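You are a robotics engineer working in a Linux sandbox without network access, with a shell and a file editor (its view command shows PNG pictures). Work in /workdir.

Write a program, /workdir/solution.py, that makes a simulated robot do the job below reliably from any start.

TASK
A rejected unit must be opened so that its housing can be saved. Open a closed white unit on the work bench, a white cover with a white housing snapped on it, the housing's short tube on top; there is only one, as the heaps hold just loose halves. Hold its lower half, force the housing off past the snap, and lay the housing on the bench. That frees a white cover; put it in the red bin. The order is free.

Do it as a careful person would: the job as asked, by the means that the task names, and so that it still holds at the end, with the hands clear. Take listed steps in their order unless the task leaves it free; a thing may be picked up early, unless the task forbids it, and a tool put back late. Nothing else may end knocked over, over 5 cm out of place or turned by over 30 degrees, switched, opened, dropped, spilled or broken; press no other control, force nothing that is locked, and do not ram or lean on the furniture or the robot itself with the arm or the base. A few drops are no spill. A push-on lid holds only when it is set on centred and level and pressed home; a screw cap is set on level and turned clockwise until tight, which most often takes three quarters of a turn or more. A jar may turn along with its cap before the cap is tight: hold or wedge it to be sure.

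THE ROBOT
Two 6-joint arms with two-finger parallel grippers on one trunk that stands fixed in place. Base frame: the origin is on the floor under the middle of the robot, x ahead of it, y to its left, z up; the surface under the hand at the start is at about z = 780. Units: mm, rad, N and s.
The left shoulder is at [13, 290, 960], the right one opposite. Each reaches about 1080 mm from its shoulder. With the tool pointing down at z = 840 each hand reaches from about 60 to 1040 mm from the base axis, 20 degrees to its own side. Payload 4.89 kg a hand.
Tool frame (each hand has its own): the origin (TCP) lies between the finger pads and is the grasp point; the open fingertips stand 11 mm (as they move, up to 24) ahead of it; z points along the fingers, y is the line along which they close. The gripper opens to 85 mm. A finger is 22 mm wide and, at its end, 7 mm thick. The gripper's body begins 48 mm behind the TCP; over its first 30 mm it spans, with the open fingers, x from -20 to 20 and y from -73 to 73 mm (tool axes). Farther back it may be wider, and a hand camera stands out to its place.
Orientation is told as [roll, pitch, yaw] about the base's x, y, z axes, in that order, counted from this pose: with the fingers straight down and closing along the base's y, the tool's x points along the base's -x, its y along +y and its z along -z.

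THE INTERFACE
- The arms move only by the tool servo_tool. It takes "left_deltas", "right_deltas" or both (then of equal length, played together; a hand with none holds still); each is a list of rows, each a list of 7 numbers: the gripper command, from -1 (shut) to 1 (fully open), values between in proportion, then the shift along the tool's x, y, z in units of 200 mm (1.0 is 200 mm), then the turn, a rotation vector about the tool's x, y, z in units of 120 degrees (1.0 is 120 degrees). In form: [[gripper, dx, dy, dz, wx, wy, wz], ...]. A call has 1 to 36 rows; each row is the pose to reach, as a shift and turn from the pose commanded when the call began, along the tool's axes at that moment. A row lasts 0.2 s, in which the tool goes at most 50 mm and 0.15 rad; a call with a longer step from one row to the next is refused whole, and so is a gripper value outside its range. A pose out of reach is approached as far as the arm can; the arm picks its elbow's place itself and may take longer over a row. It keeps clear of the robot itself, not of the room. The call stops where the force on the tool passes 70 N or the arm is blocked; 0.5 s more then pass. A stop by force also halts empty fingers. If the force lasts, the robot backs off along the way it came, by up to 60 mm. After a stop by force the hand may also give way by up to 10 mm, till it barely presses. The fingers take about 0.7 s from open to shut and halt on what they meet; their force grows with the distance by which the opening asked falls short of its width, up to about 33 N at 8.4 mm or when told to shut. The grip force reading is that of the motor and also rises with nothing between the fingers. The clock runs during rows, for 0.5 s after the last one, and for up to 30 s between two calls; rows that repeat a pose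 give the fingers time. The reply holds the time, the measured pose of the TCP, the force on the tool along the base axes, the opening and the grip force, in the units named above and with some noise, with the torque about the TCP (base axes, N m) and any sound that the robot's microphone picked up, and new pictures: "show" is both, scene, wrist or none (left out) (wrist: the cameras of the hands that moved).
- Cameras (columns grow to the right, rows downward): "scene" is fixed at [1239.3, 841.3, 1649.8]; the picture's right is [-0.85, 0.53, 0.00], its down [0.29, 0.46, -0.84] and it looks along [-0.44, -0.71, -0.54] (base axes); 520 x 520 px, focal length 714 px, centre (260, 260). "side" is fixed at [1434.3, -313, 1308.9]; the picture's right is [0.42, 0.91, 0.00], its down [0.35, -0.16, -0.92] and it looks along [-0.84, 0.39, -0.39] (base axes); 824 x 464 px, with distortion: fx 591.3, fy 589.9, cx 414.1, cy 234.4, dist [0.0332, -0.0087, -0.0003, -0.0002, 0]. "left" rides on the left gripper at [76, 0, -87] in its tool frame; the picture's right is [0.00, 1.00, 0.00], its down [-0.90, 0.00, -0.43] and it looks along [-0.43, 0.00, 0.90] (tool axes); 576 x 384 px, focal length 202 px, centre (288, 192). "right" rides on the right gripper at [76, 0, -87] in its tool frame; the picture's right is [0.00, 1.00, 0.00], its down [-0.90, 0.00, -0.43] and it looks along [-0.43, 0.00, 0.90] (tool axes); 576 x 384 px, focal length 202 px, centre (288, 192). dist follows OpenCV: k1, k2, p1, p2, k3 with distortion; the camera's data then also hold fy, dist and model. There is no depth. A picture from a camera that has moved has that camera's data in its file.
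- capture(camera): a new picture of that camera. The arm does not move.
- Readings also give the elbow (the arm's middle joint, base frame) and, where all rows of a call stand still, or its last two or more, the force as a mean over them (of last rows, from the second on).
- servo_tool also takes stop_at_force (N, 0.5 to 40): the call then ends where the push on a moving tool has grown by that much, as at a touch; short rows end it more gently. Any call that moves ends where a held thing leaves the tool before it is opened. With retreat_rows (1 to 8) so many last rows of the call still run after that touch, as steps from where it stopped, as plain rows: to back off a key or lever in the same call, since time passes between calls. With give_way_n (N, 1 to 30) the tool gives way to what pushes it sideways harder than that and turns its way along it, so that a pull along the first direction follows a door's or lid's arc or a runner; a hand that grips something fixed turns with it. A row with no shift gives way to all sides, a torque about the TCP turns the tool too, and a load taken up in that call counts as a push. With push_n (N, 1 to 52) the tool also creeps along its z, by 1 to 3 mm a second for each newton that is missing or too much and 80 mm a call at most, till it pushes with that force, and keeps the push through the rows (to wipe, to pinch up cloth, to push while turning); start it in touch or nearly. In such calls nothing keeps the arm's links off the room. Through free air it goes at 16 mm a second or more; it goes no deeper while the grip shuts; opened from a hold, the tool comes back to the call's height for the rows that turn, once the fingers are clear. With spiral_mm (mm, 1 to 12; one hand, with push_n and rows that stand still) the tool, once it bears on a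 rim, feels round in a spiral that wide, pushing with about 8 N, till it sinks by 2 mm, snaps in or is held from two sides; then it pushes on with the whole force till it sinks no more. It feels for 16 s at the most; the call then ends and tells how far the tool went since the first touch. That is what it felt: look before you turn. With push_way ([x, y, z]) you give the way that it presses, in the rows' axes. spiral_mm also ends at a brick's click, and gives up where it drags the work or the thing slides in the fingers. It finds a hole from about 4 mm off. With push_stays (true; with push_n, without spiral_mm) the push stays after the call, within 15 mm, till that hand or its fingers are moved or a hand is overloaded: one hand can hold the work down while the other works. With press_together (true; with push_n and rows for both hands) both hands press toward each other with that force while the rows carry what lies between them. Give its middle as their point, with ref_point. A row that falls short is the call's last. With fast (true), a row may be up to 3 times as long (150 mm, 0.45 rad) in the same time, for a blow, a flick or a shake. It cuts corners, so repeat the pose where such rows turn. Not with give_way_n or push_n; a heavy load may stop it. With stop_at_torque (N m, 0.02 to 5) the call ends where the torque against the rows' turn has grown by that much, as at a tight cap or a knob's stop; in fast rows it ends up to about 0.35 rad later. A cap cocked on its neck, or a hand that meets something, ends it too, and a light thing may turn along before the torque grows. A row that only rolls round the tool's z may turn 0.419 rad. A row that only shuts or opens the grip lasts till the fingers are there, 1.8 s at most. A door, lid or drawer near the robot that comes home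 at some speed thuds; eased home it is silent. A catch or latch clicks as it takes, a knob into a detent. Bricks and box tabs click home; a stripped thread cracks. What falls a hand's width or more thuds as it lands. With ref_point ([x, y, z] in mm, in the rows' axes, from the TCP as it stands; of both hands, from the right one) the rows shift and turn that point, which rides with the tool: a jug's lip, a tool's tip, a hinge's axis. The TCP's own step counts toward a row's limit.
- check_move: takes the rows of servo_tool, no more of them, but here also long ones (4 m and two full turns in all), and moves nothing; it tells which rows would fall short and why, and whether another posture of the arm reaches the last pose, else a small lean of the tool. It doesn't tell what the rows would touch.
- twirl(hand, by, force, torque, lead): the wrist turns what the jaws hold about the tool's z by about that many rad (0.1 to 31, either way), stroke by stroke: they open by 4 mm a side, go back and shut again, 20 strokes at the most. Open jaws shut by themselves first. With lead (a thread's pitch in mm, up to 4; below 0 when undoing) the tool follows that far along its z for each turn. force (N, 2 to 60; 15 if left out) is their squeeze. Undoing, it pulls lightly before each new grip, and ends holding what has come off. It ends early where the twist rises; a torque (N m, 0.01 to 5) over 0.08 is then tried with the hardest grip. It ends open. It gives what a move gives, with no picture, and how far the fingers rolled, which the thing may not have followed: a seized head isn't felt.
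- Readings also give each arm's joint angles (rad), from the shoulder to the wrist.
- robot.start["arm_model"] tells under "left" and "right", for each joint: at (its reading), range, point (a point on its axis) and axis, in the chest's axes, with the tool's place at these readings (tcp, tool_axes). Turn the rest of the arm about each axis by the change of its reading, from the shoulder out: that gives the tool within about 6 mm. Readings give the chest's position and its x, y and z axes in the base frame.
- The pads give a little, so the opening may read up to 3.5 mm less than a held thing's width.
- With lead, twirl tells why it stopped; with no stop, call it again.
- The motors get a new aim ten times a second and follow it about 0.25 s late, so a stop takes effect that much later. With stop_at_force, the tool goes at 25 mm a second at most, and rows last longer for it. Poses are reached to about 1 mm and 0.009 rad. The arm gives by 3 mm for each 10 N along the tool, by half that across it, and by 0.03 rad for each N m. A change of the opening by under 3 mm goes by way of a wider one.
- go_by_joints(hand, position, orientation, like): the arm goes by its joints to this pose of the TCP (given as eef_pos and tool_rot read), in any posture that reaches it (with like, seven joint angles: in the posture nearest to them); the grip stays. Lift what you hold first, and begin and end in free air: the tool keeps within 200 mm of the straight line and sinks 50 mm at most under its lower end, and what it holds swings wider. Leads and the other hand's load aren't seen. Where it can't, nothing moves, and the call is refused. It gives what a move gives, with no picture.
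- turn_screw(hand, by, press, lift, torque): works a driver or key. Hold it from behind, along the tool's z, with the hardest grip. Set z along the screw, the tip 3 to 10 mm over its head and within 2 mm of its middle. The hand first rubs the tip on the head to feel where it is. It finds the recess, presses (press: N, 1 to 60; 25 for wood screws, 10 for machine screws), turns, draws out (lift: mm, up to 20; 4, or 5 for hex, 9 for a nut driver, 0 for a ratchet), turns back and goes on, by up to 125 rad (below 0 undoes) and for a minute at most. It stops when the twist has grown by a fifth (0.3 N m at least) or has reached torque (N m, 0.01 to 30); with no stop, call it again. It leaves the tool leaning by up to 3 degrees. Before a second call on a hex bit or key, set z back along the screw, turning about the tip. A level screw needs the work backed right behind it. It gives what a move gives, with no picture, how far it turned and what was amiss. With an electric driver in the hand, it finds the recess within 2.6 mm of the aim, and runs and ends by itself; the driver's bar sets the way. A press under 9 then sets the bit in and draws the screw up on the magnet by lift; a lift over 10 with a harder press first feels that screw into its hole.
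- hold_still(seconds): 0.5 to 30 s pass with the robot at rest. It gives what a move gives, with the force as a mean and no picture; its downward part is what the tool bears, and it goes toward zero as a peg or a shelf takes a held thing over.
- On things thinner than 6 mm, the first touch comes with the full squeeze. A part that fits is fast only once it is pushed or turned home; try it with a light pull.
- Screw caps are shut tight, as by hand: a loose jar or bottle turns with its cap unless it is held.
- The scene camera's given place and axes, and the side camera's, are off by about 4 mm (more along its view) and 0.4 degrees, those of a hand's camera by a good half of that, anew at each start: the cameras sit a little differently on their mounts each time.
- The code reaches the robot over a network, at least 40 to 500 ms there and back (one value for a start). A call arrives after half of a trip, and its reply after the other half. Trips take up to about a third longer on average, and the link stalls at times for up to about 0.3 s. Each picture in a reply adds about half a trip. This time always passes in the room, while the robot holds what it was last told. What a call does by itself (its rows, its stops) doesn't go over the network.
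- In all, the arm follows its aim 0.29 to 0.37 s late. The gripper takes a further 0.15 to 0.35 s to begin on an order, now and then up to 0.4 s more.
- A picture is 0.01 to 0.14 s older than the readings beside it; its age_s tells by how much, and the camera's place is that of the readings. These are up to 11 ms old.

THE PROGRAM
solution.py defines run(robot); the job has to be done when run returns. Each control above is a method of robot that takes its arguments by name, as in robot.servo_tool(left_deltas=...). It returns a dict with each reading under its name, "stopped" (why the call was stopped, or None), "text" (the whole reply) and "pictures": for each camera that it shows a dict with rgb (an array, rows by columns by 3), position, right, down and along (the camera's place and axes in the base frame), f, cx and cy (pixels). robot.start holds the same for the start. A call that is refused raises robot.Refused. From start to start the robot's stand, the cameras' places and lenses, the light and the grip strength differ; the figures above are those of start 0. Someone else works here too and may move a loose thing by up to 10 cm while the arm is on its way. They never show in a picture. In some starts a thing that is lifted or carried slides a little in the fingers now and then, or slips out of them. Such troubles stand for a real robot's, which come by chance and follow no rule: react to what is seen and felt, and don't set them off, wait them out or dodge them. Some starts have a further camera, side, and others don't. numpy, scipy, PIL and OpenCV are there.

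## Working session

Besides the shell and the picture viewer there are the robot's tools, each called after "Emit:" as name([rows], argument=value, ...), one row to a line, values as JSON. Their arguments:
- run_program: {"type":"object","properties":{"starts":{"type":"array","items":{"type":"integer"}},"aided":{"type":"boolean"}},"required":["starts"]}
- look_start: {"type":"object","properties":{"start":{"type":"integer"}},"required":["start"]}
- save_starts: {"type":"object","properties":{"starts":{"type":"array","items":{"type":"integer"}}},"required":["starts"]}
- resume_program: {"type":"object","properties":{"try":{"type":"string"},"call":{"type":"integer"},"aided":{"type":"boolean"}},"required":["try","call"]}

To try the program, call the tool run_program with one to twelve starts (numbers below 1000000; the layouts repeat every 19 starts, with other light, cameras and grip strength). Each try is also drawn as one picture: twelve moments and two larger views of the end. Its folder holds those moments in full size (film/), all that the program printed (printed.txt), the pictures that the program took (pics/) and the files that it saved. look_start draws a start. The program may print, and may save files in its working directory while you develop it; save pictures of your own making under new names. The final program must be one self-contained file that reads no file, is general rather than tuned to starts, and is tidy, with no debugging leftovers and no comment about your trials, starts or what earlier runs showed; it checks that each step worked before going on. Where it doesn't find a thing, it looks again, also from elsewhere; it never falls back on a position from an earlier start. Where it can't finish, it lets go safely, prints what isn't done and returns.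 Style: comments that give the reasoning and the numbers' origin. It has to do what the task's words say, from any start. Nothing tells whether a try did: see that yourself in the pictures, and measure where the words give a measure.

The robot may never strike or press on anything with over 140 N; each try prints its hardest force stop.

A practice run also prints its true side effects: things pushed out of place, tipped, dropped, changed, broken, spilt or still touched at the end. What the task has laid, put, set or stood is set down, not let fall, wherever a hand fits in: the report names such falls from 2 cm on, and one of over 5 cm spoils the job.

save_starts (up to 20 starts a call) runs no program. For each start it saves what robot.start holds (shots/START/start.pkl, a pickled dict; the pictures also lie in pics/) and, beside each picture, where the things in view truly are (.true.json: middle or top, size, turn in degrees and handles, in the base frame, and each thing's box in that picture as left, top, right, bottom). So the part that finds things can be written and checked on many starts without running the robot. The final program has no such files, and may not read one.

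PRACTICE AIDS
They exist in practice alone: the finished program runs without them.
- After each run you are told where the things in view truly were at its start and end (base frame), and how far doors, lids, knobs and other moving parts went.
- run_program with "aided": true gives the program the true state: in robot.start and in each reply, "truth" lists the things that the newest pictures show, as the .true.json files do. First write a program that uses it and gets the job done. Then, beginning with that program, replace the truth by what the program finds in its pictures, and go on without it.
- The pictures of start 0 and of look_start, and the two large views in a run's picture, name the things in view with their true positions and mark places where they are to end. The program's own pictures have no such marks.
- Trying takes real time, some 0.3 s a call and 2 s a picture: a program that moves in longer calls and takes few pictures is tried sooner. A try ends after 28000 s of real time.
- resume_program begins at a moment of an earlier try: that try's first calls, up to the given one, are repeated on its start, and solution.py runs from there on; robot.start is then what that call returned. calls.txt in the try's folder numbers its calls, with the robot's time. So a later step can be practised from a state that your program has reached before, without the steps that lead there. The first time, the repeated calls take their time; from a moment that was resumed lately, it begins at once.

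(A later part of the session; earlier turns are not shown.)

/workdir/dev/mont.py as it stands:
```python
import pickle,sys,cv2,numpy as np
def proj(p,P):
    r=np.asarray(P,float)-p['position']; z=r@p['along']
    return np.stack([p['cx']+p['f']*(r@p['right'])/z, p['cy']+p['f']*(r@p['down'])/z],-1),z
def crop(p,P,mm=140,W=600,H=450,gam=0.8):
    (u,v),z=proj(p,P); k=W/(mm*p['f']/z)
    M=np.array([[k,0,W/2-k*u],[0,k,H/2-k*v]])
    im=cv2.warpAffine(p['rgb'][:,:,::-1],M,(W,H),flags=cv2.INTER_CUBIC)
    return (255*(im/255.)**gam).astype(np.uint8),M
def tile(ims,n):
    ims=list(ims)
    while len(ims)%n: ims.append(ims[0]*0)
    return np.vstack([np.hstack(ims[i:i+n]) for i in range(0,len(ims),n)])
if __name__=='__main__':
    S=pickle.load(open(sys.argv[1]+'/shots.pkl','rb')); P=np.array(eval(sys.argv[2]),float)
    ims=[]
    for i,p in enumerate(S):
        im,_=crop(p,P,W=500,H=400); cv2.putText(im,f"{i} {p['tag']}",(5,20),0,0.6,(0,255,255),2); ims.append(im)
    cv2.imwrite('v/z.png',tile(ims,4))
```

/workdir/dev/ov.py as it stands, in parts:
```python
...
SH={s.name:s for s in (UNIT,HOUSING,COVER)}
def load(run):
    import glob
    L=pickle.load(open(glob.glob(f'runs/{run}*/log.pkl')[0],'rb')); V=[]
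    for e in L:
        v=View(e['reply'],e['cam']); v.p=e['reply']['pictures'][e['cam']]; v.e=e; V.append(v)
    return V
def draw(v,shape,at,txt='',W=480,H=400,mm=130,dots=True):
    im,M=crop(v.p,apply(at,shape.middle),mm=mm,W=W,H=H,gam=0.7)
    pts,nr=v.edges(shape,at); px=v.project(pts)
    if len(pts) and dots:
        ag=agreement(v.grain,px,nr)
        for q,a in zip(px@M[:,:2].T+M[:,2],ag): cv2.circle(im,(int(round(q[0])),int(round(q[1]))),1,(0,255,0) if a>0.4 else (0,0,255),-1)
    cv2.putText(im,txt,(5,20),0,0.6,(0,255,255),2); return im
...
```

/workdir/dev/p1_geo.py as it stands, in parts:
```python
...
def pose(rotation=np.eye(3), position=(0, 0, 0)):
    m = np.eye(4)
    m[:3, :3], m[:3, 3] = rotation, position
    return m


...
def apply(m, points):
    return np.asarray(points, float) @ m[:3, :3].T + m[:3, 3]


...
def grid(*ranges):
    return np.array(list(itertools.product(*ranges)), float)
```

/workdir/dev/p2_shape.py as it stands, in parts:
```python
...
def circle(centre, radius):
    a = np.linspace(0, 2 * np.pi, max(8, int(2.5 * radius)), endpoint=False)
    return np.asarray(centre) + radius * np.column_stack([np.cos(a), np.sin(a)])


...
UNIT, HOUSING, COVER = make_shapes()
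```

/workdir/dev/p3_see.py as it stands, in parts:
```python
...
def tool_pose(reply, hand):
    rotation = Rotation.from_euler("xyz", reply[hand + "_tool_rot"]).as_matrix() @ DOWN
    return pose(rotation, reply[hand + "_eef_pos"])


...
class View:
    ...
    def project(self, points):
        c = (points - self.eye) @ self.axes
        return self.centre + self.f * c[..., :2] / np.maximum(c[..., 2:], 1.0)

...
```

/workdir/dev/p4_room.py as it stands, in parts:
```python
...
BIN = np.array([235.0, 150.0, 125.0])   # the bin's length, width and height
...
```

```bash
cd /workdir; cut -c1-150 runs/010_start5/dev.txt; python - <<'E'
exec(open('dev/ov.py').read().split("if __name__")[0])
ims=[]
V=load('010_start5')
for k in (3,4,5,6):
    v=V[k]; n,at,sc=v.e['fits'][-1]; ims.append(draw(v,SH[n],at,f'5: {k} {sc:.2f}'))
for run in ['010_start5','010_start4','010_start7','010_start8']:
    v=load(run)[-1]; ims.append(draw(v,COVER,pose(position=[{'5':858,'4':915,'7':925,'8':850}[run[-1]],113,830]),run,mm=300,dots=False))
cv2.imwrite('v/z.png',tile(ims,4))
E
```

```text
  0.0 find_bin v[0] [854.8 112.3] -1.9
  0.0 search unit v[0, 1] 0.56 [ 543.7 -138.2  835.7] n[11.1 16.9 97.9] u[ 99.4   0.  -11.2]
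 11.6 search unit v[2] 0.73 [ 547.2 -142.   832.8] n[13.9 15.3 97.8] u[ 99.   -1.1 -13.9]
 22.3 fingers right 25.8
 35.5 search unit v[3, 4] 0.43 [527.5  -5.2 866. ] n[ -1.  -67.6  73.7] u[100.    0.3   1.6]
 35.5 check_hold right True off [-4.1  0.6  7.1] rot [ 0.5  2.6 -0.7]
 40.2 search unit v[5, 6] 0.41 [528.  -12.1 868.1] n[ -0.5 -70.3  71.1] u[100.   -0.    0.6]
 40.2 check_hold right True off [-4.   0.9  7.1] rot [ 0.8  2.7 -0.9]
 59.2 fingers left 63.8
 59.2 miss 4.8 tcp [ -0.1   8.9 -47.6]
 66.0 pull pop True
 70.1 search housing v[7] 0.64 [526.8 -45.1 895.1] n[ -0.4 -73.3  68.1] u[100.   -0.5   0. ]
 70.1 check_hold right True off [-0.2  1.   0.8] rot [ 0.9  0.3 -0.3]
 78.7 lower_onto right True 1.8
 83.0 search housing v[8] 0.69 [529.7 -25.2 815.5] n[ -0.2  -0.8 100. ] u[100.   -1.2   0.2]
100.3 find_bin v[9] [852.4 111.5] 0.1
100.3 search cover v[10] 0.37 [679.8 159.4 993.4] n[  3.8  99.2 -11.7] u[-98.2   1.6 -18.6]
100.3 check_hold left True off [-1.1 -1.3  2.4] rot [0.5 7.4 0.7]
100.3 plan_bin [852.5  87.5 846.2] z[  0.1 -34.2 -94. ]
106.4 find_bin v[11] [852.  112.3] 1.0
116.5 lower_onto left True 0.6
124.4 find_bin v[12] [855.2 113. ] 1.4
124.4 white_in_bin 9332
129.7 >> Done: housing on the bench, cover in the red bin.
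time 129.7
```

View /workdir/v/z.png

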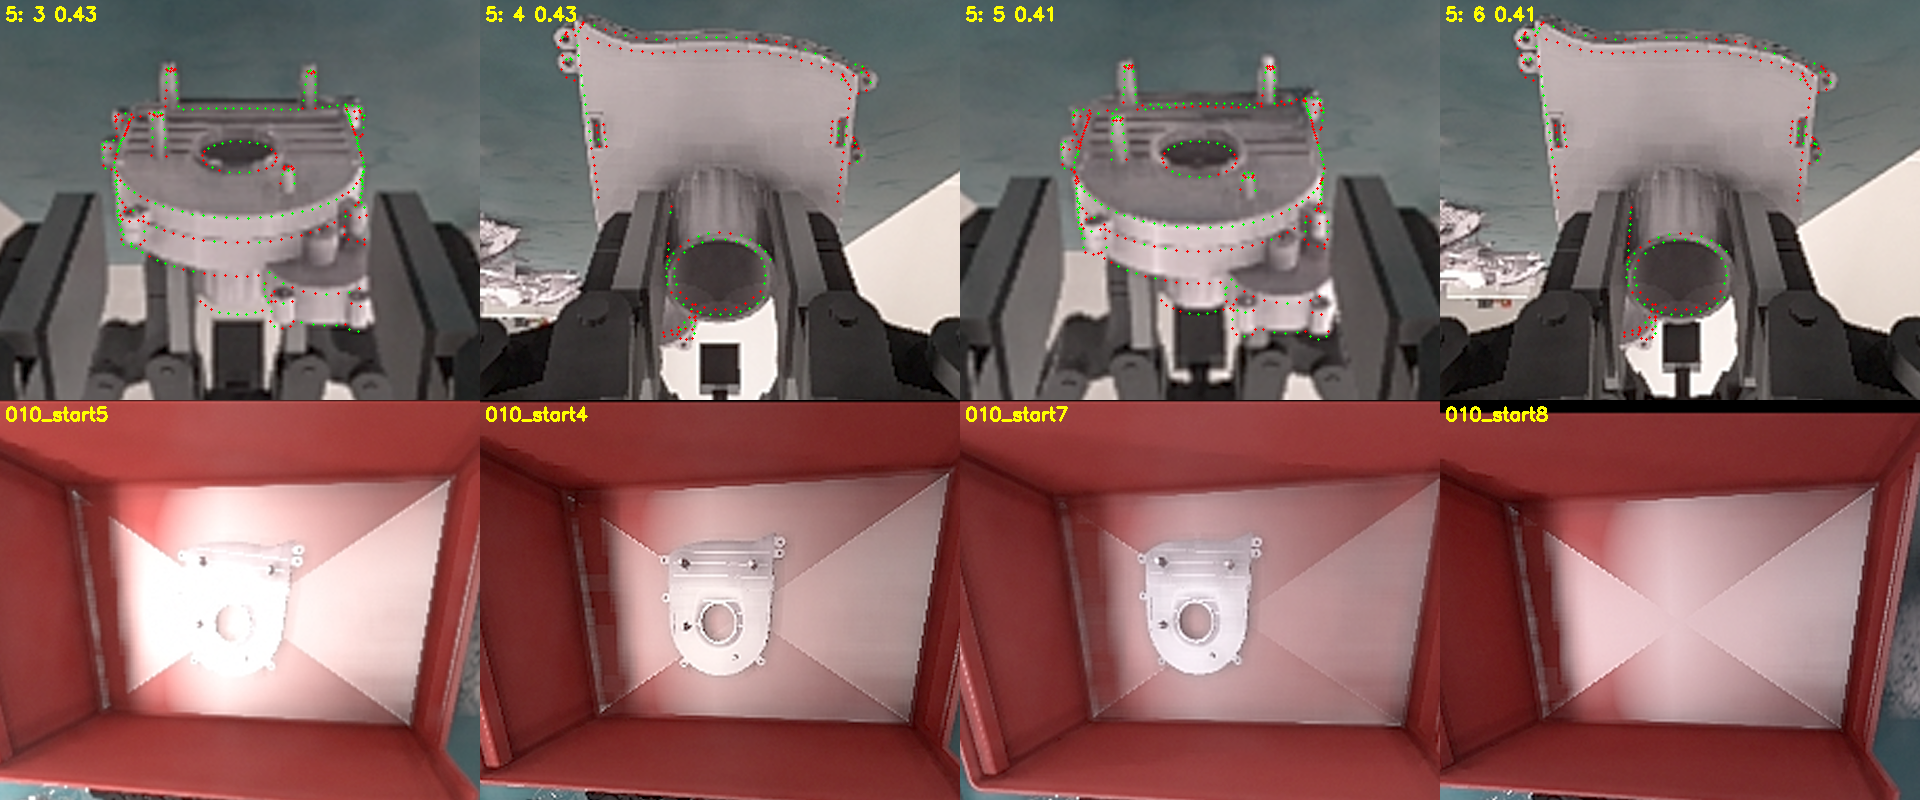

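```bash
cd /workdir; cat > dev/t6.py <<'E'
exec(open('dev/ov.py').read().split("if __name__")[0])
import json
ims=[]
look=np.array([-.43,0,.9]); dn=np.array([-.9,0,-.43])
cube=np.array([[76,0,-87]+a*dn+b*Y+c*look for a in(-14,14) for b in(-18,18) for c in(-28,0)])
from mont import proj
for i,cam,h in ((0,'scene','right'),(0,'scene','left'),(7,'scene','right'),(6,'scene','right')):
    s=pickle.load(open(f'shots/{i}/start.pkl','rb')); p=s['pictures'][cam]; T=tool_pose(s,h)
    im,M=crop(p,apply(T,[40,0,-70]),mm=220,W=480,H=400,gam=0.5)
    for q in proj(p,apply(T,cube))[0]@M[:,:2].T+M[:,2]: cv2.circle(im,tuple(q.round().astype(int).tolist()),2,(0,255,0),-1)
    ims.append(im)
V=load('009_start0'); b=pose(np.eye(3),[950,115,780]); c=grid([-.5,.5],[-.5,.5],[0,1])*BIN
for k in (7,9,10,0):
    v=V[k]; im,M=crop(v.p,[950,115,860],mm=420,W=480,H=400)
    for q in v.project(apply(b,c))@M[:,:2].T+M[:,2]: cv2.circle(im,tuple(q.round().astype(int).tolist()),3,(0,255,0),-1)
    ims.append(im)
cv2.imwrite('v/z.png',tile(ims,4))
E
python dev/t6.py
```

```text
(no output)
```

View /workdir/v/z.png

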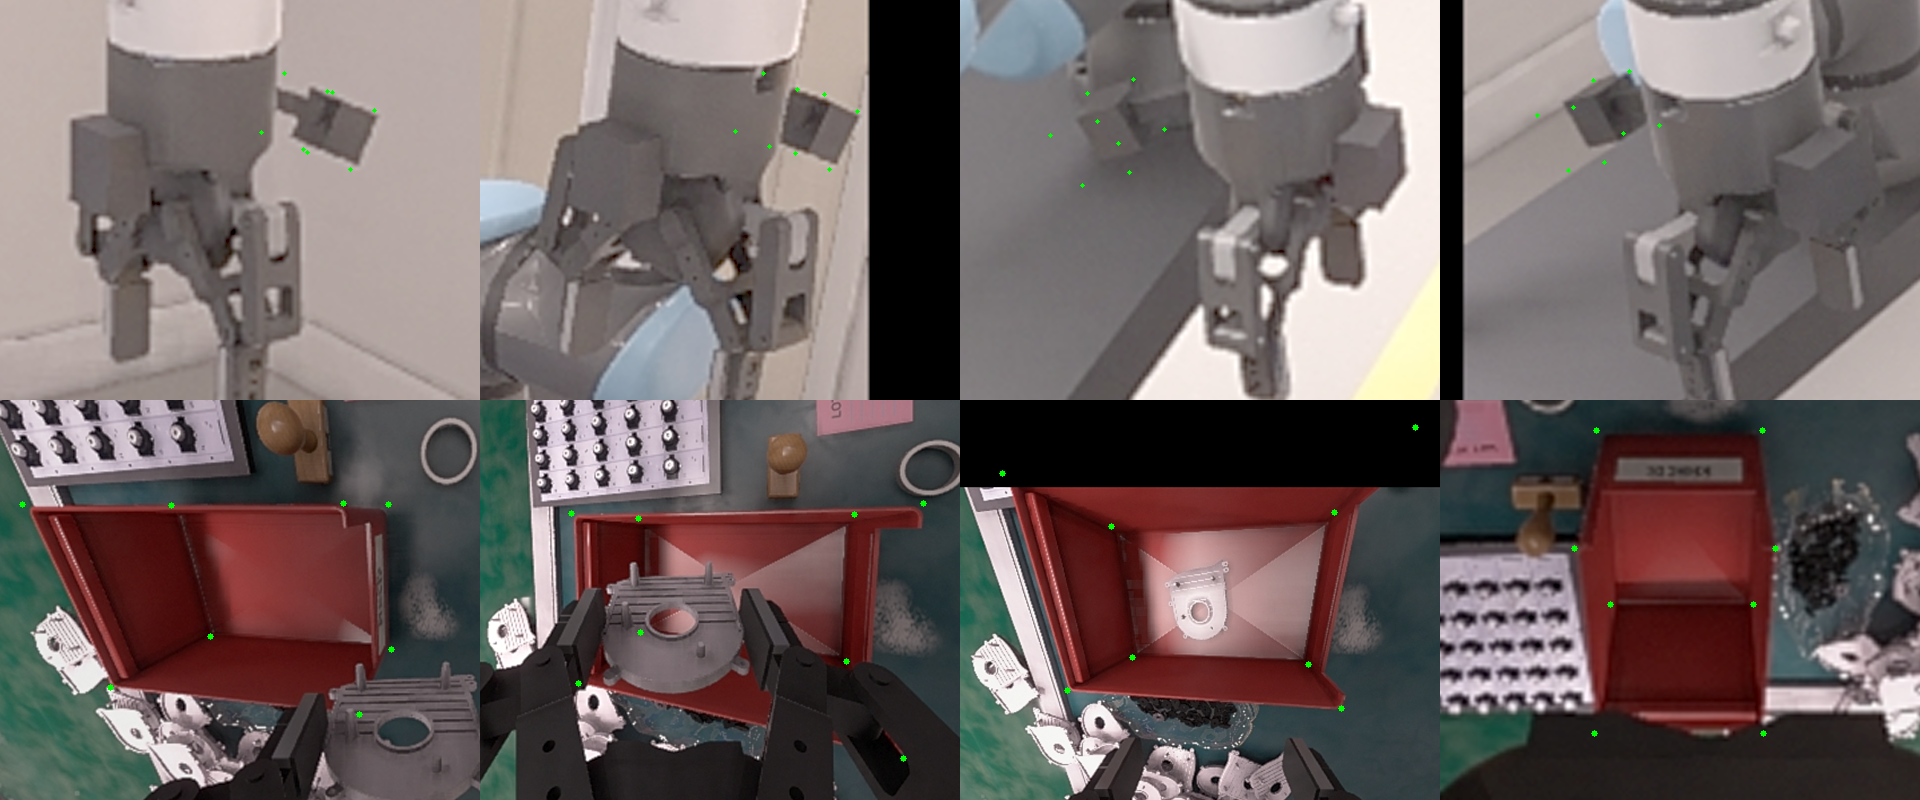

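```bash
cd /workdir; cat > dev/t7.py <<'E'
exec(open('dev/ov.py').read().split("if __name__")[0])
ims=[]
def rect(v,bx,z,plane='xy'):
    if plane=='xy': P=np.array([[[bx+x,115+y,z] for x in np.arange(-135,135,0.5)] for y in np.arange(90,-90,-0.5)])
    else: P=np.array([[[bx+x,115+z,780+y] for x in np.arange(-135,135,0.5)] for y in np.arange(155,-25,-0.5)])
    im=(255*(cv2.remap(v.p['rgb'],v.project(P).astype(np.float32),None,cv2.INTER_CUBIC)[:,:,::-1]/255.)**0.7).astype(np.uint8).copy()
    for x in (-115,-105,105,115): cv2.line(im,(2*(x+135),0),(2*(x+135),360),(0,255,0),1) if 0 else [cv2.circle(im,(2*(x+135),y),1,(0,255,0),-1) for y in range(0,360,20)]
    for y in ((-70,-60,60,70) if plane=='xy' else (-35,0,65)): [cv2.circle(im,(x,2*(90-y) if plane=='xy' else 2*(90+y)),1,(0,255,255),-1) for x in range(0,540,20)]
    cv2.putText(im,f'{plane} {z}',(5,20),0,0.6,(255,255,0),2); return im
A=load('010_start8')[-1]; B=load('009_start0'); C=load('010_start4')
for v,bx in ((A,850),(B[7],950),(C[9],900)):
    ims+=[rect(v,bx,785),rect(v,bx,845),rect(v,bx,905)]
cv2.imwrite('v/z.png',tile(ims,3))
E
python dev/t7.py
```

```text
(no output)
```

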